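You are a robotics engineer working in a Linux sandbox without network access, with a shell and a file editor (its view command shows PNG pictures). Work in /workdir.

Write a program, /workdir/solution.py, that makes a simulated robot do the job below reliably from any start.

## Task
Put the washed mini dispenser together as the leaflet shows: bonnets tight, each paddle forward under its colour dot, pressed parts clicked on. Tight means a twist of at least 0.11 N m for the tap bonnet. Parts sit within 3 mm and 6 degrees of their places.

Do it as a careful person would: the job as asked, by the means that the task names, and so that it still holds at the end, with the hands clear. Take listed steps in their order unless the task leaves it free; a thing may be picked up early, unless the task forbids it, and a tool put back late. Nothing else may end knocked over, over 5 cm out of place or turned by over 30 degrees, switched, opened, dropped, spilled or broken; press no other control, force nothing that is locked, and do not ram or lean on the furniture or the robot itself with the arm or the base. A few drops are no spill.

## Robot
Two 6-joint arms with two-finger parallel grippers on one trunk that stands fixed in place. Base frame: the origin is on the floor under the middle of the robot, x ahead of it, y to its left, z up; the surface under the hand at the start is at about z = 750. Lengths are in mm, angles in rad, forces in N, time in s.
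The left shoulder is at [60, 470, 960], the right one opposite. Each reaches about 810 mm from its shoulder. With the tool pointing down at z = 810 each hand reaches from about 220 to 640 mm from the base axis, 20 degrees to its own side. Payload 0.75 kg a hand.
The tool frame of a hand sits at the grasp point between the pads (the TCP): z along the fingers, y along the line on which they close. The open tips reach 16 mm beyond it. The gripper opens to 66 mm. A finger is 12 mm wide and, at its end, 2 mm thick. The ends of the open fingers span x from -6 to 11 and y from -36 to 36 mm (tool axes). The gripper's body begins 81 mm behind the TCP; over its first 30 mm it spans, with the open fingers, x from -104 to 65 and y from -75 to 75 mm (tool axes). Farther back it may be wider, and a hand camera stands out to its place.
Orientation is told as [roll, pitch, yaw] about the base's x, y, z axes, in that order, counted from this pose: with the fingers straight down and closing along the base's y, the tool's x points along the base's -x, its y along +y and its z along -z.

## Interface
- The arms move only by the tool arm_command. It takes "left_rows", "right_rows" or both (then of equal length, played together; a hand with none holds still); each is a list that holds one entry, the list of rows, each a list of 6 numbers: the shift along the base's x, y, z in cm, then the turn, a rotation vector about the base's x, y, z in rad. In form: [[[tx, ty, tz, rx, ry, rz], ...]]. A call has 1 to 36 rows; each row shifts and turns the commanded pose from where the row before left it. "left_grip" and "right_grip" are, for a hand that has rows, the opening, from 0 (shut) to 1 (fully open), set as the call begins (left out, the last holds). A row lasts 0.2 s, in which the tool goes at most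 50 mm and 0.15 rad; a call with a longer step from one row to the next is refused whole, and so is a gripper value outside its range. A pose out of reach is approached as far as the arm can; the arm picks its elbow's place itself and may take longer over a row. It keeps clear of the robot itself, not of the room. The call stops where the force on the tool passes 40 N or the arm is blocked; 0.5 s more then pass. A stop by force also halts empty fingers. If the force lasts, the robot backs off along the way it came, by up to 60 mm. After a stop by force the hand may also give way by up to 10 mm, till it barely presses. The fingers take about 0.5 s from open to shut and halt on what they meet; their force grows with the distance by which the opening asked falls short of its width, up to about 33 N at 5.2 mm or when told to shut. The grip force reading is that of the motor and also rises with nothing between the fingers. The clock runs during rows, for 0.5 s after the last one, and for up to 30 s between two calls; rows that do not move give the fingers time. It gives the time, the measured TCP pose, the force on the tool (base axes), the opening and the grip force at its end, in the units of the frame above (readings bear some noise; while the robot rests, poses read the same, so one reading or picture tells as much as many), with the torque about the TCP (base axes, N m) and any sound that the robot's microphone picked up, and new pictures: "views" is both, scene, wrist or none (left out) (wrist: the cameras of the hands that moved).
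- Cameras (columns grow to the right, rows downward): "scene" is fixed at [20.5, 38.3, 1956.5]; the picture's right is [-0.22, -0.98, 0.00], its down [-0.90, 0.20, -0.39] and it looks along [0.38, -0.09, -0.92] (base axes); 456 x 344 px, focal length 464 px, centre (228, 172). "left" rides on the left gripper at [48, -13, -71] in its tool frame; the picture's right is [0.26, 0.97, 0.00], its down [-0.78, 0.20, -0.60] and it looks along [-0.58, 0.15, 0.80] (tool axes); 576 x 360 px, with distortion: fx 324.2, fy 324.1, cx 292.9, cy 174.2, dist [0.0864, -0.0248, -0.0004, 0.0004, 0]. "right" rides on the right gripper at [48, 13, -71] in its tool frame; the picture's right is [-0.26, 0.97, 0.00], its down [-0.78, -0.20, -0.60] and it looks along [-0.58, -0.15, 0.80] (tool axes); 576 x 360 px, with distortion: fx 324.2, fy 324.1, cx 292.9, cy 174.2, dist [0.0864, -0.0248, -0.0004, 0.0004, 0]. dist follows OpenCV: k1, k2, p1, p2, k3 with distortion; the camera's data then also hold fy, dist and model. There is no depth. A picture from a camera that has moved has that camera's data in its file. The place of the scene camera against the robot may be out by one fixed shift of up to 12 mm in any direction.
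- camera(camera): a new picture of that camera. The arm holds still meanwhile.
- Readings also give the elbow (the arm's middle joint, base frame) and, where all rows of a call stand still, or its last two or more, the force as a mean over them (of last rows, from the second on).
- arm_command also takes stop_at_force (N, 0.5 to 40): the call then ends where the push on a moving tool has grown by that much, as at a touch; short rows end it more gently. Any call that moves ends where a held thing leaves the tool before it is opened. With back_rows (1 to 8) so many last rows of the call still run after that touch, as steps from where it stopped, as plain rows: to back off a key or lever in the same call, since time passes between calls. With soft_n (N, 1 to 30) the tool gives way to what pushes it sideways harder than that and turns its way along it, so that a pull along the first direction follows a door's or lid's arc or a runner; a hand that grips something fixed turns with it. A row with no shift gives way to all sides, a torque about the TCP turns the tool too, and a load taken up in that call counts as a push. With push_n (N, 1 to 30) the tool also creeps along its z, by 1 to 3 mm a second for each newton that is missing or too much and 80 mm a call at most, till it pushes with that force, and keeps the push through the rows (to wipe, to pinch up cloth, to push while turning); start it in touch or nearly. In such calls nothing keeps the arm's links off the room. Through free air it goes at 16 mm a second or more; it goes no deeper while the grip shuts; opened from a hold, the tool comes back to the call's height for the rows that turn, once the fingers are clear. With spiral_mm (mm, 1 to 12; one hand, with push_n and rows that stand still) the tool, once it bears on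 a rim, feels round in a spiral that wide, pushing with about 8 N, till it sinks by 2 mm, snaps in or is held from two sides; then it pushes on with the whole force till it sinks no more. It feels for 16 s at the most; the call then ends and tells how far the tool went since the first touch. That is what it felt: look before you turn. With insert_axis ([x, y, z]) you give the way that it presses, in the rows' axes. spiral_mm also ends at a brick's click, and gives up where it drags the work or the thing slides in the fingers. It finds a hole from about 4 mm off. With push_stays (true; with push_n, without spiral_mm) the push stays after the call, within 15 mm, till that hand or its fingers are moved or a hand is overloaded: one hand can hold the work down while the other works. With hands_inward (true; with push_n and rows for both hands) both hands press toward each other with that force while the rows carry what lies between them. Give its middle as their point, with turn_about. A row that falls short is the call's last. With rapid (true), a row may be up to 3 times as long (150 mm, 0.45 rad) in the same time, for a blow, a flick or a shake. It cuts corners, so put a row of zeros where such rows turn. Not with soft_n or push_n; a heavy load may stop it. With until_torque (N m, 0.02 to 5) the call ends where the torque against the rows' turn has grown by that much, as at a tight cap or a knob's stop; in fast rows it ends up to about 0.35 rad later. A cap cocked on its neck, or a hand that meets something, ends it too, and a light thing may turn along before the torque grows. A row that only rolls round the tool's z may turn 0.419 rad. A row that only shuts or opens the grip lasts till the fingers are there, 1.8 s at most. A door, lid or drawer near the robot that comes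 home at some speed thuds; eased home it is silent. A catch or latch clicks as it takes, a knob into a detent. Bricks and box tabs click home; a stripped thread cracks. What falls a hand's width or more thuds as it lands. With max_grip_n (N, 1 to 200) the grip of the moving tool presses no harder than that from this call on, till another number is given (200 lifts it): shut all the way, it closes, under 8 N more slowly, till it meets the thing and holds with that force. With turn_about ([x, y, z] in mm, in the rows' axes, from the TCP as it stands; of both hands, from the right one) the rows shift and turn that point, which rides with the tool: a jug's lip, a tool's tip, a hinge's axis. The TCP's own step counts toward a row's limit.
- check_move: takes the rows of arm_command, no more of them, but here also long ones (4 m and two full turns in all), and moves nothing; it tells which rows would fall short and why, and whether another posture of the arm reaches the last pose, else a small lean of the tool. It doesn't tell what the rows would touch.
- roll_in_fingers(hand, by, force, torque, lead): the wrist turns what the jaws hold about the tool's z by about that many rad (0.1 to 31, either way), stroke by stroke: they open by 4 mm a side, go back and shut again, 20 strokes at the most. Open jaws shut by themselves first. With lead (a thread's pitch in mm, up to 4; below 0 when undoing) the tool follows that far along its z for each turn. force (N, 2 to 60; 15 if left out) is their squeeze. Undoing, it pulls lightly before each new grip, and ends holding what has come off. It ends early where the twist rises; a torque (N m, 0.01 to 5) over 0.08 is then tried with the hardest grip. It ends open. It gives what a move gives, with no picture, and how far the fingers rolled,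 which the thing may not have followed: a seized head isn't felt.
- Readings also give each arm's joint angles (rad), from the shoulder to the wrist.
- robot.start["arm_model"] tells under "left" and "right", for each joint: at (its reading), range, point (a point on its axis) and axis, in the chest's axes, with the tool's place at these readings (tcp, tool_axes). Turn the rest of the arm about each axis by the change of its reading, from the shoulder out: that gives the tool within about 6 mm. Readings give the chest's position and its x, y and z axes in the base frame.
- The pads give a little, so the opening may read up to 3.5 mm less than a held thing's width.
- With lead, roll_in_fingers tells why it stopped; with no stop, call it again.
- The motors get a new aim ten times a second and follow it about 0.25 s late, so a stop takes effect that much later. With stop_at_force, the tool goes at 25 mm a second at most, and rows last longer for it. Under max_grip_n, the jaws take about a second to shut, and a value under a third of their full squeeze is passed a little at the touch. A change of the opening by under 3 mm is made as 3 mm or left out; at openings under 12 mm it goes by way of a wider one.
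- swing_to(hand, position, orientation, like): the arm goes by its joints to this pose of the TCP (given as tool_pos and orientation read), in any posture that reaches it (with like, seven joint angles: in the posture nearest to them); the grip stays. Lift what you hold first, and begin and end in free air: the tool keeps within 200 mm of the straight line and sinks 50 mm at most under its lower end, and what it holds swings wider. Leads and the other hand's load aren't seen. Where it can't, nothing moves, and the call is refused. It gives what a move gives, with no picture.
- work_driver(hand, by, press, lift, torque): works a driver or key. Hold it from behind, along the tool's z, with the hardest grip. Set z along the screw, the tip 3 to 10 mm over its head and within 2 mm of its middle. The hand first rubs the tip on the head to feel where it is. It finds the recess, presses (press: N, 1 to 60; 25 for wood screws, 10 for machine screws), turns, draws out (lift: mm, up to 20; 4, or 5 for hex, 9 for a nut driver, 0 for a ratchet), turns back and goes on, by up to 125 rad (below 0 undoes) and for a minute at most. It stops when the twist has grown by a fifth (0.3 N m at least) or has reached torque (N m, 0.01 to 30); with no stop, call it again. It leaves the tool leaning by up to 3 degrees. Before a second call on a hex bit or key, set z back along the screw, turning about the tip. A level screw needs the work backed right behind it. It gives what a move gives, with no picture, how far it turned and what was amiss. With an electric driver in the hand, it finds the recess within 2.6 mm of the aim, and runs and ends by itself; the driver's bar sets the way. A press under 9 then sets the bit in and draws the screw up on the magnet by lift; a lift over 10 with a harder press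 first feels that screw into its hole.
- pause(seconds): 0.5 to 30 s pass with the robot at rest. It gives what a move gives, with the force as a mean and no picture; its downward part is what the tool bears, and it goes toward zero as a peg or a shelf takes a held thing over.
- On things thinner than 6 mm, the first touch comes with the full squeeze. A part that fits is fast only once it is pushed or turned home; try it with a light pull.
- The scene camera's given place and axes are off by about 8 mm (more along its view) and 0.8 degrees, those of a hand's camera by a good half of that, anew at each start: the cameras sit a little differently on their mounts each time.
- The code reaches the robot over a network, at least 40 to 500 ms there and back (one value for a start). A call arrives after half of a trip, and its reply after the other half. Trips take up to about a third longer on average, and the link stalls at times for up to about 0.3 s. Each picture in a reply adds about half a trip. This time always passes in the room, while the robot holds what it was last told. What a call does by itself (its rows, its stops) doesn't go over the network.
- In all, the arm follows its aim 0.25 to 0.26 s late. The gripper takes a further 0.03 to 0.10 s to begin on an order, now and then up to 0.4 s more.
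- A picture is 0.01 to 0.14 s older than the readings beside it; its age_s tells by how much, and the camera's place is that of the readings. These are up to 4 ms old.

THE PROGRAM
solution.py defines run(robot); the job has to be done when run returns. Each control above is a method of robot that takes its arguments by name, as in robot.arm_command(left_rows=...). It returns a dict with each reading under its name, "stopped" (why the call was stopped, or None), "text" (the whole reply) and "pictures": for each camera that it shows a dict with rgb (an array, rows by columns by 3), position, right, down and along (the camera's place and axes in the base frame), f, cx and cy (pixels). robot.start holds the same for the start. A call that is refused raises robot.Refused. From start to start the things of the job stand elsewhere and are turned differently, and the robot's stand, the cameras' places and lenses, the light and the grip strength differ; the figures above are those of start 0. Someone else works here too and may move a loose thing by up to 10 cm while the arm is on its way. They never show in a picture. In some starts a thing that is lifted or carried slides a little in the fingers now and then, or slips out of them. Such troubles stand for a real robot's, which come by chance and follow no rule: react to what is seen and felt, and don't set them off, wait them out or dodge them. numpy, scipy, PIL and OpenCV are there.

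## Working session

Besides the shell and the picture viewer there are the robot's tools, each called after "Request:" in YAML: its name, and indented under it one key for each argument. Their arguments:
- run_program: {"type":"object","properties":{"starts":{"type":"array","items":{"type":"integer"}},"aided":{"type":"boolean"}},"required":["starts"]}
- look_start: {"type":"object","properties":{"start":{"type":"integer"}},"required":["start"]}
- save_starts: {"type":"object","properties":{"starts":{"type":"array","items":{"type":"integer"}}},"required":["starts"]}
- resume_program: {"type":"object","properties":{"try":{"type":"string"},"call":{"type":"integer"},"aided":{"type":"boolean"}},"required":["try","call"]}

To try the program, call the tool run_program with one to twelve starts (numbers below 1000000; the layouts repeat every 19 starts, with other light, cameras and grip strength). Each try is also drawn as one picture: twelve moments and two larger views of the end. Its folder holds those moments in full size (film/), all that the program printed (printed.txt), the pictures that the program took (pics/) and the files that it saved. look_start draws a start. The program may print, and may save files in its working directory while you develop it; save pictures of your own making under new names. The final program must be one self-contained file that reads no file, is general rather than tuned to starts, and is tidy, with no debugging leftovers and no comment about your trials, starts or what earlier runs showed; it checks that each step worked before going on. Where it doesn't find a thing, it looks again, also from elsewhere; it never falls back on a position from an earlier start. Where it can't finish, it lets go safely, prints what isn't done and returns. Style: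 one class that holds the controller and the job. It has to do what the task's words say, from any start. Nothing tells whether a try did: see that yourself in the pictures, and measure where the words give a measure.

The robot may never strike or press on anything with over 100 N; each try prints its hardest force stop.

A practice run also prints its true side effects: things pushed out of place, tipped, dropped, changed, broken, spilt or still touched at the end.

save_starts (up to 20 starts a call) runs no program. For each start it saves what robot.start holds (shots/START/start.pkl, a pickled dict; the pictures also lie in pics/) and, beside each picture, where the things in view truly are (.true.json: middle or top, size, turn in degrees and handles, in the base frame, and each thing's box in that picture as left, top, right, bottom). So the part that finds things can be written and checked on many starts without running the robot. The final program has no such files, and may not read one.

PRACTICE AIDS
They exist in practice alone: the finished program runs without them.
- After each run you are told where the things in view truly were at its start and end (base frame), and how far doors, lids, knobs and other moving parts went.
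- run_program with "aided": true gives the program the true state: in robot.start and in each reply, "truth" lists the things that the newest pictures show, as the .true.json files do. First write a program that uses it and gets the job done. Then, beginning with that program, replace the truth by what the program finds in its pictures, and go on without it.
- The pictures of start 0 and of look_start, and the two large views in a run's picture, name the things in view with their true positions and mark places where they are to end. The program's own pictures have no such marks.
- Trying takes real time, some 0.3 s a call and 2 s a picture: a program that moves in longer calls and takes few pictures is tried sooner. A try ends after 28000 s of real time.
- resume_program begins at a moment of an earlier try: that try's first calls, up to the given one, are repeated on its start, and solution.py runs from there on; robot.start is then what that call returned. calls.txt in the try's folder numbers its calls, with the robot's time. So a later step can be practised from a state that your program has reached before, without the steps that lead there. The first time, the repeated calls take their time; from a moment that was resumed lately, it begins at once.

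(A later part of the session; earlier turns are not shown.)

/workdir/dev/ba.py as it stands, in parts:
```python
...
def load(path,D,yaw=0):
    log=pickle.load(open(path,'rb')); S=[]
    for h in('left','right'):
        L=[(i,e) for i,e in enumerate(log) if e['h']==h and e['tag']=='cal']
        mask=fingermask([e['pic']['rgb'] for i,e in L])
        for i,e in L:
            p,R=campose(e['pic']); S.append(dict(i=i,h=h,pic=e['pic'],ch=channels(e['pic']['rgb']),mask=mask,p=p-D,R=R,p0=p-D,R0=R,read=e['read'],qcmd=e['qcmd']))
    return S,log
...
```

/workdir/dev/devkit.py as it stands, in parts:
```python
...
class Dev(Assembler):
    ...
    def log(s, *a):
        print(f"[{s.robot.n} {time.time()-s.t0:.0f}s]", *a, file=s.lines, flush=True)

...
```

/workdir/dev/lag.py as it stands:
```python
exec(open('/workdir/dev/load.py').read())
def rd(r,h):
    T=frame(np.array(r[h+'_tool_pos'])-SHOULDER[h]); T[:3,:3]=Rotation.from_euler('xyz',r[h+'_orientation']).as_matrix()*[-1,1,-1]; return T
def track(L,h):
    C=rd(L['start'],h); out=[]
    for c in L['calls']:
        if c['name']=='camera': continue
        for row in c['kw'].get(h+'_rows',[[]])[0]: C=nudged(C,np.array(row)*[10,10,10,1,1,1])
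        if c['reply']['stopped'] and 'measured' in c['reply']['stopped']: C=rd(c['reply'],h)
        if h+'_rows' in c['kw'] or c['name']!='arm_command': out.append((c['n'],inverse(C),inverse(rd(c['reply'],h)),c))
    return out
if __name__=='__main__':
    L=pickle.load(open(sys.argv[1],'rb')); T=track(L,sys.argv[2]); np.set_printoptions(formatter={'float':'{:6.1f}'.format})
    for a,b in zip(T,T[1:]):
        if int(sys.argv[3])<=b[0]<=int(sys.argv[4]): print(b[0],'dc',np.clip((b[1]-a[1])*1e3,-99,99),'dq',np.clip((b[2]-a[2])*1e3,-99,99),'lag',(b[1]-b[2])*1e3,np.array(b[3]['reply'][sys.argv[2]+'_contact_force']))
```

```bash
cd /workdir && cat > dev/k3.py <<'E'
exec(open('/workdir/dev/lag.py').read().split("if __name__")[0])
L=pickle.load(open('/workdir/runs/010_start0/log.pkl','rb')); T=track(L,'right'); print(list(L['start'].keys()))
import importlib.util; print(importlib.util.find_spec('matplotlib'))
np.set_printoptions(formatter={'float':'{:5.1f}'.format})
for a,b in zip(T,T[1:]):
    n,c,q,call=b; r=call['reply']; qj=np.array(r['right_joint angles'])[[0,1,3,4,5,6]]; qa=np.array(a[3]['reply']['right_joint angles'])[[0,1,3,4,5,6]]
    if 15<=n<=26 or 43<=n<=54 or 71<=n<=150: print(n,'dc',(c-a[1])*1e3,'dq',np.round((qj-qa)/.001534).astype(int),'lag',(c-q)*1e3)
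E
python3 dev/k3.py
```

```text
['stopped', 'text', 't', 'left_tool_pos', 'left_orientation', 'left_contact_force', 'left_torque', 'left_gripper_width', 'left_grip_force', 'left_joint angles', 'left_elbow', 'right_tool_pos', 'right_orientation', 'right_contact_force', 'right_torque', 'right_gripper_width', 'right_grip_force', 'right_joint angles', 'right_elbow', 'chest position', 'chest axes', 'taken', 'truth', 'pictures', 'arm_model']
None
15 dc [ -0.7   0.8  -1.3   1.8   1.7  -1.3] dq [ 0  0 -1  0  0  0] lag [ -8.8 -21.1  -0.7  10.8  -4.0 -12.4]
16 dc [ -0.7   0.8  -1.3   1.8   1.7  -1.2] dq [ 0  0  0  0 -1  0] lag [ -9.0 -19.7  -2.0  12.3  -1.4 -13.0]
17 dc [ -0.7   0.8  -1.3   1.8   1.7  -1.2] dq [0 0 0 0 0 0] lag [ -9.6 -19.0  -2.6  14.1  -0.4 -13.9]
18 dc [ -0.7   0.8  -1.3   1.8   1.7  -1.2] dq [ 0  0 -1  3  6 -2] lag [-10.3 -18.5  -1.5  11.3  -6.3 -13.5]
19 dc [ -0.7   0.8  -1.3   1.8   1.7  -1.2] dq [ 0  0 -1  0  1  0] lag [-10.8 -18.1  -0.9  13.1  -6.1 -14.3]
20 dc [ -0.7   0.8  -1.3   1.8   1.7  -1.2] dq [ 0 -1 -1  0  0  0] lag [-10.8 -17.4  -0.4  14.7  -6.0 -14.6]
21 dc [ -0.7   0.8  -1.3   1.8   1.7  -1.2] dq [0 0 0 0 0 0] lag [-12.3 -16.0  -1.8  18.3  -3.4 -19.0]
22 dc [ -0.7   0.8  -1.3   1.8   1.7  -1.2] dq [-1  0 -3  3  4 -3] lag [-10.4 -14.5   1.2  12.8  -8.1 -14.7]
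23 dc [ -0.7   0.8  -1.3   1.8   1.7  -1.2] dq [-1  0 -1  1  0 -1] lag [-10.7 -14.0   1.7  13.6  -7.1 -15.0]
24 dc [ -0.7   0.8  -1.3   1.8   1.7  -1.2] dq [-1  0  0  2  0 -2] lag [-10.4 -12.5   0.6  13.5  -5.1 -14.5]
25 dc [ -0.7   0.8  -1.3   1.8   1.7  -1.2] dq [ 0  0 -1  0  0  0] lag [-11.2 -12.0   0.4  15.2  -4.2 -15.5]
26 dc [ -0.7   0.8  -1.3   1.8   1.7  -1.2] dq [0 0 0 0 0 0] lag [-10.9 -10.6  -1.4  15.1  -1.2 -15.1]
43 dc [ -0.9   1.1  -1.4   0.2   0.3  -1.0] dq [ 0  0 -1  1  0  0] lag [-12.9 -10.9  -3.0  16.8  -7.0 -20.4]
44 dc [ -0.9   1.1  -1.4   0.2   0.3  -1.0] dq [-3  0 -3  3  0 -4] lag [-10.3  -9.9   0.9  11.8  -8.7 -15.8]
45 dc [ -0.9   1.1  -1.4   0.2   0.3  -1.0] dq [ 0  0 -1  0  0  0] lag [-11.6  -8.4  -0.7  13.4  -7.0 -17.5]
46 dc [ -0.9   1.1  -1.5   0.2   0.3  -1.0] dq [-1  0  0  0  0 -1] lag [-10.5  -7.1  -2.2  11.4  -5.6 -15.7]
47 dc [ -0.9   1.1  -1.5   0.2   0.3  -1.0] dq [ 0  0 -2  0  0  0] lag [-10.5  -7.1   0.9  11.1  -5.9 -16.3]
48 dc [ -0.9   1.1  -1.5   0.2   0.3  -1.0] dq [-1  0 -1  0  0 -1] lag [-10.8  -6.0   0.3  11.8  -5.6 -16.7]
49 dc [ -0.9   1.1  -1.5   0.2   0.3  -1.0] dq [-1  1 -1  0  1 -1] lag [-10.3  -4.7  -0.1  11.2  -6.3 -14.0]
50 dc [ -0.9   1.1  -1.5   0.2   0.3  -1.0] dq [0 0 0 1 0 0] lag [-11.3  -4.2   0.2  11.9  -7.4 -17.0]
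51 dc [ -0.9   1.1  -1.5   0.2   0.3  -1.0] dq [-1  0 -1  0  0 -1] lag [-10.4  -3.3  -0.3  11.7  -7.6 -16.1]
52 dc [ -0.9   1.1  -1.5   0.2   0.3  -1.0] dq [0 0 0 0 0 0] lag [ -9.7  -2.1  -1.4  10.0  -6.6 -15.8]
53 dc [ -0.9   1.1  -1.5   0.2   0.3  -1.0] dq [-1  0 -1  0  0 -1] lag [-10.9  -0.7  -3.2  12.4  -5.3 -17.7]
54 dc [ -0.9   1.1  -1.5   0.2   0.3  -1.0] dq [ 0  0  0  0  0 -1] lag [-10.5  -0.1  -3.4  12.3  -5.7 -17.3]
71 dc [  0.0  -0.3  -1.3   0.0   1.6  -0.1] dq [ 1  1 -3  0  1  0] lag [ -5.9  -2.3  -4.8  10.3  -3.6 -13.3]
72 dc [  0.0  -0.3  -1.3   0.0   1.6  -0.1] dq [ 0  0 -2  0  1  0] lag [ -5.6  -3.0  -0.8   8.8  -5.7 -14.1]
73 dc [  0.0  -0.3  -1.3   0.0   1.6  -0.1] dq [ 0  0 -1  0  1  0] lag [ -5.9  -2.8  -2.1  10.1  -3.1 -14.9]
74 dc [  0.0  -0.3  -1.3   0.0   1.6  -0.1] dq [0 0 0 0 2 0] lag [ -5.4  -3.7  -1.5   8.2  -6.4 -12.9]
75 dc [  0.0  -0.2  -1.3   0.0   1.6  -0.1] dq [ 0  0 -1  0  0  0] lag [ -5.5  -4.6  -1.4   8.2  -5.7 -13.1]
76 dc [  0.0  -0.2  -1.3   0.0   1.6  -0.1] dq [ 0  0 -3  0  3  0] lag [ -6.0  -5.4   2.4   8.2  -8.7 -13.4]
77 dc [  0.0  -0.2  -1.4   0.0   1.6  -0.1] dq [0 0 0 0 0 0] lag [ -6.7  -5.2   1.2   9.6  -6.1 -14.5]
78 dc [  0.0  -0.2  -1.4   0.0   1.6  -0.1] dq [ 0  0 -1  0  1  0] lag [ -6.1  -6.4   1.8   8.3  -7.1 -13.6]
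79 dc [  0.0  -0.2  -1.4   0.0   1.6  -0.1] dq [0 0 0 0 0 0] lag [ -5.6  -5.8  -0.3   8.2  -5.5 -13.2]
80 dc [  0.0  -0.2  -1.4   0.0   1.6  -0.1] dq [ 0  0 -1  0  2  0] lag [ -6.4  -5.6  -1.7   9.5  -6.3 -14.5]
81 dc [  0.0  -0.2  -1.4   0.0   1.6  -0.1] dq [0 0 0 0 0 0] lag [ -6.4  -6.2  -1.6   9.5  -5.9 -14.5]
82 dc [  0.0  -0.2  -1.4   0.0   1.6  -0.1] dq [ 0  0 -5  0  4  0] lag [ -6.1  -5.9   3.7   9.1  -8.7 -14.6]
83 dc [  0.0   0.0   0.0   0.0   0.0   0.0] dq [ 0  1 -1  0  1  0] lag [ -6.5  -6.0   4.7   9.7  -8.8 -15.1]
84 dc [  0.0   0.0   0.0   0.0   0.0   0.0] dq [0 0 0 0 0 0] lag [ -6.6  -6.6   6.2   9.7  -9.8 -15.2]
85 dc [  0.0   0.0   0.0   0.0   0.0   0.0] dq [ 0  0 -1  0  0  0] lag [ -6.8  -7.4   7.2   9.8 -10.0 -15.3]
86 dc [  0.0   0.0   0.0   0.0   0.0   0.0] dq [0 0 0 0 0 0] lag [ -6.9  -7.6   7.6   9.8 -10.1 -15.5]
87 dc [  0.0  -0.0  -0.1  -0.2  20.1   0.2] dq [ 0  0  0  0 10  0] lag [ -7.2  -7.8   7.9  10.0  -8.0 -14.5]
88 dc [  0.0  -0.0  -0.0  -0.0   2.0   0.0] dq [0 0 0 0 0 0] lag [ -6.4  -7.1   6.8   8.1  -4.4 -13.1]
89 dc [  0.0  -0.0  -0.0  -0.0   2.0   0.0] dq [0 0 0 0 0 0] lag [ -7.1  -7.6   7.4  10.1  -3.6 -15.4]
90 dc [  0.0  -0.0  -0.0  -0.0   2.0   0.0] dq [0 0 0 0 3 0] lag [ -6.6  -7.7   7.9   9.6  -5.6 -13.9]
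91 dc [  0.0  -0.0  -0.0  -0.0   2.0   0.0] dq [0 0 0 0 0 0] lag [ -6.8  -7.6   7.4   9.7  -3.2 -14.1]
92 dc [  0.0  -0.0  -0.0  -0.0   2.0   0.0] dq [1 0 1 0 0 0] lag [ -7.9  -7.6   6.8  10.7  -1.2 -15.6]
93 dc [  0.0  -0.0  -0.0  -0.0   2.0   0.0] dq [ 0  0  0 -1  1  0] lag [ -7.8  -7.4   5.8  11.2  -1.2 -15.7]
94 dc [  0.0  -0.0  -0.0  -0.0   2.0   0.0] dq [0 0 0 0 0 0] lag [ -7.8  -7.0   4.8  11.2   1.3 -15.7]
95 dc [  0.0  -0.0  -0.0  -0.0   2.0   0.0] dq [0 0 0 0 1 0] lag [ -8.2  -8.6   7.0  11.7  -0.1 -16.3]
96 dc [  0.0  -0.0  -0.0  -0.0   2.0   0.0] dq [0 0 0 0 3 0] lag [ -8.2  -8.3   5.7  12.2  -1.2 -15.6]
97 dc [  0.0  -0.0  -0.0  -0.0   2.0   0.0] dq [0 0 0 0 0 0] lag [ -8.2  -7.9   5.1  12.2   1.0 -15.7]
98 dc [ -0.0   0.0   0.0   0.0  -2.0  -0.0] dq [ 0  0  1 -1  0  0] lag [ -8.4  -7.7   4.5  12.2  -0.7 -15.9]
99 dc [ -0.0   0.0   0.0   0.0  -2.0  -0.0] dq [0 0 0 0 0 1] lag [ -8.4  -7.7   4.5  12.2  -2.7 -15.9]
100 dc [ -0.0   0.0   0.0   0.0  -2.0  -0.0] dq [0 0 0 0 0 0] lag [ -9.4  -8.2   5.3  14.1  -6.2 -17.5]
101 dc [ -0.0   0.0   0.0   0.0  -2.0  -0.0] dq [ 0  0 -1  0  0  0] lag [ -9.4  -8.2   5.3  14.2  -8.2 -17.5]
102 dc [ -0.0   0.0   0.0   0.0  -2.0  -0.0] dq [0 0 0 0 0 0] lag [ -9.5  -8.4   6.0  14.2 -10.6 -17.7]
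103 dc [ -0.0   0.0   0.0   0.0  -2.0  -0.0] dq [ 0  0  0  4 -2  0] lag [ -8.8  -8.4   5.8   8.5  -8.4 -17.2]
104 dc [ -0.0   0.0   0.0   0.0  -2.0  -0.0] dq [0 0 0 0 0 0] lag [ -8.6  -8.6   6.3   8.5 -10.8 -17.0]
105 dc [ -0.0   0.0   0.0   0.0  -2.0  -0.0] dq [0 0 0 0 0 0] lag [ -8.9  -8.5   6.4   9.2 -12.2 -17.4]
106 dc [ -0.0   0.0   0.0   0.0  -2.0  -0.0] dq [ 0  0 -1  0  0  0] lag [ -8.2  -7.4   5.1   8.0 -11.9 -16.3]
107 dc [ -0.0   0.0   0.0   0.0  -2.0  -0.0] dq [ 0  0  1  0 -8 -5] lag [ -8.3  -7.8   6.2   7.5  -4.8 -10.0]
108 dc [  0.0  -0.0   0.1  20.0   0.0   0.0] dq [ 0  0  0 11  1  1] lag [ -8.4  -8.1   7.1  10.8  -5.5 -12.1]
109 dc [  0.0  -0.0   0.0   2.0   0.0   0.0] dq [0 0 0 0 0 0] lag [ -8.4  -8.1   7.1  12.8  -5.5 -12.1]
110 dc [  0.0  -0.0   0.0   2.0   0.0   0.0] dq [0 0 0 0 0 0] lag [ -8.5  -7.9   6.8  14.8  -5.5 -12.3]
111 dc [  0.0  -0.0   0.0   2.0   0.0   0.0] dq [ 0  0 -1  5  3  0] lag [ -8.3  -8.4   7.5   9.9  -9.6 -10.3]
112 dc [  0.0  -0.0   0.0   2.0   0.0   0.0] dq [0 0 0 0 0 0] lag [ -8.1  -8.6   8.1  11.8 -10.0 -10.1]
113 dc [  0.0  -0.0   0.0   2.0   0.0   0.0] dq [0 1 0 0 0 0] lag [ -8.2  -8.8   8.7  13.8 -10.4 -10.3]
114 dc [  0.0  -0.0   0.0   2.0   0.0   0.0] dq [0 0 0 0 0 0] lag [ -8.4  -9.1   9.1  15.9 -10.5 -10.4]
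115 dc [  0.0  -0.0   0.0   2.0   0.0   0.0] dq [ 0  0  0  6  2 -1] lag [ -8.7  -9.7  10.2   9.7 -13.7 -10.6]
116 dc [  0.0  -0.0   0.0   2.0   0.0   0.0] dq [ 0  0 -1  0  0  0] lag [ -8.5  -9.9  10.5  11.7 -13.8 -10.4]
117 dc [  0.0  -0.0   0.0   2.0   0.0   0.0] dq [0 0 0 0 0 0] lag [ -8.5  -9.9  10.8  13.7 -14.1 -10.4]
118 dc [  0.0  -0.0   0.0   2.0   0.0   0.0] dq [0 0 0 0 0 0] lag [ -8.5  -9.8  11.0  15.7 -14.4 -10.4]
119 dc [ -0.0   0.0  -0.0  -2.0  -0.0  -0.0] dq [0 0 0 0 0 0] lag [ -8.3 -10.0  11.3  13.7 -14.5 -10.2]
120 dc [ -0.0   0.0  -0.0  -2.0  -0.0  -0.0] dq [0 0 0 0 0 0] lag [ -8.3 -10.0  11.3  11.7 -14.5 -10.2]
121 dc [ -0.0   0.0  -0.0  -2.0  -0.0  -0.0] dq [0 0 0 0 0 0] lag [ -8.1 -10.2  11.9   9.6 -14.9 -10.0]
122 dc [ -0.0   0.0  -0.0  -2.0  -0.0  -0.0] dq [ 0  0 -1  0  0  0] lag [ -7.9 -10.4  12.4   7.6 -15.3  -9.8]
123 dc [ -0.0   0.0  -0.0  -2.0  -0.0  -0.0] dq [ 0  0  0 -3 -2  0] lag [ -7.6  -9.7  10.9   9.7 -10.1  -8.4]
124 dc [ -0.0   0.0  -0.0  -2.0  -0.0  -0.0] dq [0 0 1 0 0 0] lag [ -7.6  -9.8  10.6   7.7  -9.8  -8.4]
125 dc [ -0.0   0.0  -0.0  -2.0  -0.0  -0.0] dq [0 0 0 0 0 0] lag [ -7.7  -9.4   9.4   5.7  -9.0  -8.5]
126 dc [ -0.0   0.0  -0.0  -2.0  -0.0  -0.0] dq [0 0 0 0 0 0] lag [ -7.5  -9.2   8.8   3.7  -8.6  -8.3]
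127 dc [ -0.0   0.0  -0.0  -2.0  -0.0  -0.0] dq [0 0 0 0 0 0] lag [ -7.3  -9.0   8.2   1.6  -8.1  -8.2]
128 dc [ -0.0   0.0  -0.0  -2.0  -0.0  -0.0] dq [ 0  0  1 -4 -3  0] lag [ -7.4  -8.9   7.4   5.6  -6.6  -9.9]
129 dc [ 10.0  -0.0   0.1  -0.0  -0.0   0.0] dq [ 5  0  2 -5 -2  0] lag [ -5.3  -9.4   5.5  12.1  -3.8 -10.7]
130 dc [  1.0  -0.0   0.0  -0.0  -0.0   0.0] dq [0 0 0 0 0 1] lag [ -4.5  -9.2   5.2  12.2  -3.7 -10.9]
131 dc [  1.0  -0.0   0.0  -0.0  -0.0   0.0] dq [0 0 0 0 0 0] lag [ -3.7  -9.0   4.9  12.2  -3.7 -11.1]
132 dc [  1.0  -0.0   0.0  -0.0  -0.0   0.0] dq [3 0 0 0 0 3] lag [ -4.4  -8.9   3.7  10.8  -1.5 -12.4]
133 dc [  1.0  -0.0   0.0  -0.0  -0.0   0.0] dq [ 0  0  0  0  0 -4] lag [ -4.1  -9.3   4.4  12.1  -2.8 -10.6]
134 dc [  1.0  -0.0   0.0  -0.0  -0.0   0.0] dq [0 0 0 0 0 0] lag [ -3.5  -9.4   4.5  12.2  -2.8 -10.9]
135 dc [  1.0  -0.0   0.0  -0.0  -0.0   0.0] dq [1 0 0 0 0 0] lag [ -4.9  -9.3   4.8  12.2  -3.1 -11.4]
136 dc [  1.0  -0.0   0.0  -0.0  -0.0   0.0] dq [0 0 0 0 0 0] lag [ -4.3  -9.4   4.6  12.3  -2.9 -11.7]
137 dc [  1.0  -0.0   0.0  -0.0  -0.0   0.0] dq [2 0 0 0 0 1] lag [ -5.4 -10.5   7.4  11.5  -5.5 -10.7]
138 dc [  1.0  -0.0   0.0  -0.0  -0.0   0.0] dq [0 0 0 0 0 0] lag [ -4.8 -10.5   7.8  11.6  -5.8 -11.0]
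139 dc [  1.0  -0.0   0.0  -0.0  -0.0   0.0] dq [0 0 0 0 0 1] lag [ -4.9 -10.1   7.1  12.6  -4.9 -13.3]
140 dc [ -1.0   0.0  -0.0   0.0   0.0  -0.0] dq [0 0 0 0 0 0] lag [ -5.4  -9.3   6.3  10.8  -3.6 -12.3]
141 dc [ -1.0   0.0  -0.0   0.0   0.0  -0.0] dq [ 0  0 -1  0  0  0] lag [ -6.5  -9.5   6.6  10.6  -3.7 -11.3]
142 dc [ -1.0   0.0  -0.0   0.0   0.0  -0.0] dq [0 0 0 1 0 0] lag [ -7.5  -9.8   7.3  11.0  -4.2 -13.4]
143 dc [ -1.0   0.0  -0.0   0.0   0.0  -0.0] dq [0 0 0 0 1 0] lag [ -9.4 -10.3   8.1  12.9  -5.7 -14.9]
144 dc [ -1.0   0.0  -0.0   0.0   0.0  -0.0] dq [0 0 0 0 0 0] lag [ -9.4  -9.6   7.8  10.8  -4.8 -12.2]
145 dc [ -1.0   0.0  -0.0   0.0   0.0  -0.0] dq [ 0  0  0  0  0 -1] lag [-10.2  -9.8   8.1  10.7  -4.8 -12.0]
146 dc [ -1.0   0.0  -0.0   0.0   0.0  -0.0] dq [0 0 0 0 0 0] lag [-11.0  -9.6   7.7  10.7  -4.7 -11.8]
147 dc [ -1.0   0.0  -0.0   0.0   0.0  -0.0] dq [-2  0  0  0  0 -2] lag [ -9.1  -9.2   6.6  11.5  -4.9  -7.2]
148 dc [ -1.0   0.0  -0.0   0.0   0.0  -0.0] dq [0 0 0 0 0 2] lag [-10.3  -9.1   6.4  12.3  -5.1 -11.6]
149 dc [ -1.0   0.0  -0.0   0.0   0.0  -0.0] dq [0 0 0 0 0 0] lag [-10.6  -8.8   5.8  12.6  -4.7 -13.0]
```

```bash
cd /workdir; wc -l src/*.py dev/*.py; cat src/a_geo.py src/b_mod.py
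```

```text
  160 src/a_geo.py
   57 src/b_mod.py
  144 src/c_vis.py
  148 src/d_est.py
  166 src/e_mov.py
   50 src/f_fnd.py
  105 dev/ba.py
   17 dev/crop.py
   66 dev/devkit.py
   54 dev/edge.py
   69 dev/fing.py
   26 dev/geo.py
    8 dev/k1.py
    9 dev/k2.py
    7 dev/k3.py
   15 dev/lag.py
   96 dev/lib0.py
   31 dev/load.py
   20 dev/m1.py
   63 dev/m2.py
   16 dev/m3.py
   11 dev/m4.py
   16 dev/sfit.py
   20 dev/sheet.py
   12 dev/t1.py
   17 dev/t10.py
   15 dev/t2.py
   29 dev/t3.py
   12 dev/t4.py
   15 dev/t5.py
   41 dev/t6.py
   27 dev/t7.py
   18 dev/t8.py
   16 dev/t9.py
   45 dev/x1.py
   39 dev/x2.py
   15 dev/x3.py
 1675 total
"""Puts the washed mini dispenser together as its leaflet shows.

Lengths are in mm, angles in rad, forces in N. A pose is a 4 x 4 matrix; a step between two poses is a shift
and a rotation vector. The hand cameras match the outlines of simple models of all things. One Kalman filter
holds where the things are, how they sit in the fingers, and how far the arms and cameras are from their readings.
"""
from itertools import product
from types import SimpleNamespace as Record

import cv2
import numpy as np
from numpy.linalg import inv, norm
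from scipy.spatial import cKDTree
from scipy.spatial.transform import Rotation

DEG = np.pi / 180
UP = np.array([0.0, 0.0, 1.0])
TABLE = 750.0
TRAY_FLOOR = 754.0


# ---------------------------------------------------------------- poses and kinematics

SHOULDER = {"left": np.array([60.0, 470.0, 960.0]), "right": np.array([60.0, -470.0, 960.0])}
UPPER_ARM, ELBOW_SET, FOREARM, HAND = np.hypot(60, 300), np.arctan2(60, 300), 300.0, 200.0
JOINT_LOW = np.array([-2.9, -1.7, 0.42, -2.9, 0.3, -2.95])
JOINT_HIGH = np.array([2.9, 1.17, 2.9, 2.9, 2.15, 2.95])
PLAY = np.array([3, 18, 9, 3, 5, 3]) * 1e-3  # how far each joint trails its command


def frame(position=(0, 0, 0), turn=(0, 0, 0)):
    pose = np.eye(4)
    pose[:3, :3], pose[:3, 3] = cv2.Rodrigues(np.array(turn, float))[0], position
    return pose


def spun(angle):
    return frame(turn=(0, 0, angle))


def raised(pose, height):
    return frame((0, 0, height)) @ pose


def nudged(pose, step):
    """The pose shifted, and turned about its own origin."""
    result = frame(pose[:3, 3] + step[:3], step[3:])
    result[:3, :3] = result[:3, :3] @ pose[:3, :3]
    return result


def step_to(start, end):
    return np.r_[end[:3, 3] - start[:3, 3], Rotation.from_matrix(end[:3, :3] @ start[:3, :3].T).as_rotvec()]


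def carried(pose, points):
    return np.asarray(points, float) @ pose[..., :3, :3].swapaxes(-1, -2) + (
        pose[:3, 3] if pose.ndim == 2 else pose[:, None, :3, 3])


def unit(vectors):
    return vectors / (norm(vectors, axis=-1, keepdims=True) + 1e-12)


def heading(vector):
    return np.arctan2(vector[1], vector[0])


def slopes(function, at, step=1e-5):
    """Jacobian by differences."""
    value = function(at)
    return np.stack([(function(at + change) - value) / step for change in np.eye(len(at)) * step], -1)


def forward(joints):
    """Tool poses and elbows, from the shoulder, for one row of joint angles or many."""
    q = np.atleast_2d(joints)
    elbow = Rotation.from_euler("ZY", np.c_[q[:, 0], q[:, 1] + ELBOW_SET]).apply(UPPER_ARM * UP)
    forearm = Rotation.from_euler("ZY", np.c_[q[:, 0], q[:, 1] + q[:, 2]])
    tool = np.tile(np.eye(4), (len(q), 1, 1))
    tool[:, :3, :3] = (forearm * Rotation.from_euler("ZYZ", q[:, 3:])).as_matrix()
    tool[:, :3, 3] = elbow + forearm.apply(FOREARM * UP) + HAND * tool[:, :3, 2]
    return (tool, elbow) if np.ndim(joints) == 2 else (tool[0], elbow[0])


def inverse(tools):
    """Joint angles, elbow up, for one tool pose or many; a stretched arm where they are out of reach."""
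    tool = np.reshape(tools, (-1, 4, 4))
    x, y, z = (tool[:, :3, 3] - HAND * tool[:, :3, 2]).T
    bend = np.arccos(np.clip((x * x + y * y + z * z - UPPER_ARM ** 2 - FOREARM ** 2) / (2 * UPPER_ARM * FOREARM), -1, 1))
    lean = np.arctan2(np.hypot(x, y), z) - np.arctan2(FOREARM * np.sin(bend), UPPER_ARM + FOREARM * np.cos(bend))
    forearm = Rotation.from_euler("ZY", np.c_[np.arctan2(y, x), lean + bend]).as_matrix()
    w = forearm.swapaxes(1, 2) @ tool[:, :3, :3]
    q = np.c_[np.arctan2(y, x), lean - ELBOW_SET, bend + ELBOW_SET, np.arctan2(w[:, 1, 2], w[:, 0, 2]),
              np.arccos(np.clip(w[:, 2, 2], -1, 1)), np.arctan2(w[:, 2, 1], -w[:, 2, 0])]
    return q if np.ndim(tools) == 3 else q[0]


def tool_axes(azimuth, lean):
    """Fingers down, but leaning so that they point a little toward the azimuth; the camera trails behind."""
    return spun(azimuth) @ frame(turn=(0, np.pi - lean, 0))


# ---------------------------------------------------------------- models

def ring(radius, z, long=0.0, wide=0.0, sides=32):
    """A level circle, or a rectangle with round corners whose straight parts span +-long and +-wide."""
    angle = (np.arange(sides) + 0.5) * 2 * np.pi / sides
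    c, s = np.cos(angle), np.sin(angle)
    radius = max(radius, 0.02) * (1 + (np.pi / sides) ** 2 / 3)
    return np.c_[radius * c + long * np.sign(c), radius * s + wide * np.sign(s), np.full(sides, float(z))]


def loft(rings, pose=np.eye(4), marks=None, contour=True):
    """The skin over a run of rings: from the bottom outward, up the outside, and in again at the top.

    marks numbers the rings that show as edges (by default, those where the skin bends sharply); contour tells
    whether the solid's outline shows, too.
    """
    here = carried(pose, rings)
    along = np.roll(here, -1, 1)
    normal = unit(np.cross(along[1:] - here[:-1], here[1:] - along[:-1]))
    faces = np.concatenate([np.stack([here[:-1], along[:-1], along[1:]], 2),
                            np.stack([here[:-1], along[1:], here[1:]], 2)]).reshape(-1, 3, 3)
    rounds = np.stack([here[1:-1], along[1:-1], normal[1:], normal[:-1]], 2)
    seams = np.stack([here[:-1], here[1:], np.roll(normal, 1, 1), normal], 2)
    edges = np.concatenate([rounds, seams]).reshape(-1, 4, 3)
    sharp = (edges[:, 2] * edges[:, 3]).sum(1) < 0.8
    if marks is not None:
        sharp = np.isin(np.arange(len(edges)) // here.shape[1] + 1, marks)
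    keep = (sharp | contour) & (norm(edges[:, 1] - edges[:, 0], axis=1) > 0.05)
    area = norm(np.cross(faces[:, 1] - faces[:, 0], faces[:, 2] - faces[:, 0]), axis=1)
    return Record(faces=faces[area > 0.1], edges=edges[keep], sharp=sharp[keep])


def lathe(profile, at=(0, 0, 0), turn=(0, 0, 0), sides=32, **shown):
    """A solid of revolution, or a rounded box, from the arguments of its rings."""
    return loft([ring(*row, sides=sides) for row in profile], frame(at, turn), **shown)


def block(low, high, **shown):
    (x, y, z), middle = np.subtract(high, low) / 2, np.add(high, low) / 2
    return lathe([(0, -z), (0, -z, x, y), (0, z, x, y), (0, z)], middle, sides=4, **shown)


def surface(faces, spacing):
    """Points all over these triangles, about this far apart."""
    area = norm(np.cross(faces[:, 1] - faces[:, 0], faces[:, 2] - faces[:, 0]), axis=1) / 2
    random, count = np.random.default_rng(0), int(8 * area.sum() / spacing ** 2)
    points = np.einsum("ni,nij->nj", random.dirichlet([1, 1, 1], count),
                       faces[random.choice(len(faces), count, p=area / area.sum())])
    points = np.vstack([faces.reshape(-1, 3), points])
    return points[np.unique(np.round(points / spacing), axis=0, return_index=True)[1]]


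def model(*solids, spacing=3.0):
    shape = Record(**{key: np.concatenate([vars(solid)[key] for solid in solids]) for key in vars(solids[0])})
    shape.points = surface(shape.faces, spacing)
    shape.low, shape.high = shape.points.min(0), shape.points.max(0)
    return shape


def finger(width, side, grown=0.0):
    """One finger in the tool's frame, with the jaws this far apart."""
    tip = np.array([[-1, 0, 15.7], [8.8, 0, 15.7], [8.8, 2.1, 15.7], [-1, 2.1, 15.7]])
    root = np.array([[-29, 7.6, -62], [20, 7.6, -62], [24.5, 35.5, -62], [-29, 35.5, -62]])
    back = root - [0, 0, 19]
    rings = np.array([np.tile(back.mean(0), (4, 1)), back, root, tip, np.tile(tip.mean(0), (4, 1))])
    rings = (rings + grown * np.array([[-1, -1, 1], [1, -1, 1], [1, 1, 1], [-1, 1, 1]]) + [0, width / 2, 0]) * [1, side, 1]
    return loft(rings[:, ::side])


def finger_edges(width):
    """The edges of the fingers that stand out against the room, as a model."""
    lines = np.array([[[-1.5, 0.14, 14.3], [-17, 4.36, -28.6]], [[0.5, 0, 15.7], [7.3, 0, 15.7]],
                      [[9.1, 2.7, 14.3], [14.9, 15.1, -14.6]]]) + [0, width / 2, 0]
    lines = np.concatenate([lines, lines * [1, -1, 1]])
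    edges = np.concatenate([lines, np.tile([0.0, 0.0, -1.0], (6, 2, 1))], 1)
    return Record(faces=np.zeros((0, 3, 3)), edges=edges, sharp=np.ones(6, bool))


FACING = (0, -np.pi / 2, 0)  # turns a solid's axis toward the front of the dispenser
TANK = np.array([40.0, 0.0])
BOSS = np.array([100.0, -77.0])
TAPS = {"red": np.array([-89.5, 48.1]), "blue": np.array([-89.5, -48.1])}
DOTS = {colour: np.array([-44.1, tap[1], 203.5]) for colour, tap in TAPS.items()}
UNSEEN = {"marks": (), "contour": False}


def dispenser_model():
    """Its origin is on the table under its middle; x runs from its front to its back."""
    solids = [
        lathe([(0, 0), (24, 0, 60, 76), (24, 221, 60, 76), (17, 226.5, 61, 76), (61.7, 226.5), (61.7, 158), (54, 150),
               (6, 150), (6, 163), (0, 163)], (*TANK, 0), sides=64, marks=(4,), contour=False),
        lathe([(0, 228), (5, 228), (5, 239), (0, 239)], (*BOSS, 0), **UNSEEN),
        block((-125.5, -87, 0), (-44, 87, 3), **UNSEEN), block((-60, -87, 0), (-44, 87, 30), **UNSEEN)]
    for (x, y), dot in zip(TAPS.values(), DOTS.values()):
        solids += [
            lathe([(0, 113), (4.5, 113), (6, 126), (13, 130), (13, 165.1), (9.58, 165.1), (9.58, 135), (0, 135)], (x, y, 0),
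                  marks=(5,), contour=False),
            lathe([(0, 0), (15, 0), (15, 3), (9, 3), (9, 36), (0, 36)], (-44, y, 139), FACING, **UNSEEN),
            lathe([(0, -0.3), (6.9, -0.3), (6.9, 0), (0, 0)], dot, FACING, marks=(2,), contour=False),
            block((-123, np.sign(y) * 79.7 - 3, 0), (-60, np.sign(y) * 79.7 + 3, 14.2), **UNSEEN)]
    return model(*solids, spacing=4.0)


def hand_points(width, camera):
    """Points on the fingers and on the rest of the hand, in the tool's frame, and the gap that each has to keep."""
    fingers = FINGER_POINTS + [0, width / 2, 0]
    points = np.vstack([fingers, fingers * [1, -1, 1], PALM_POINTS, carried(camera, CAMERA_POINTS)])
    return points, np.interp(points[:, 2], [-80, -10], [4.0, 1.5])


FINGER_POINTS = np.vstack([surface(finger(0, 1).faces, 7.0), [p for p in surface(finger(0, 1).faces, 3.0) if p[2] > -8]])
PALM_POINTS = model(block((-20, -75, -108), (28, 75, -81)), block((-104, -25, -140), (-20, 25, -84)),
                    block((-35, -28, -215), (25, 28, -108)), spacing=10.0).points
CAMERA_POINTS = model(block((-8, -8, -17), (8, 8, 0)), spacing=6.0).points
```

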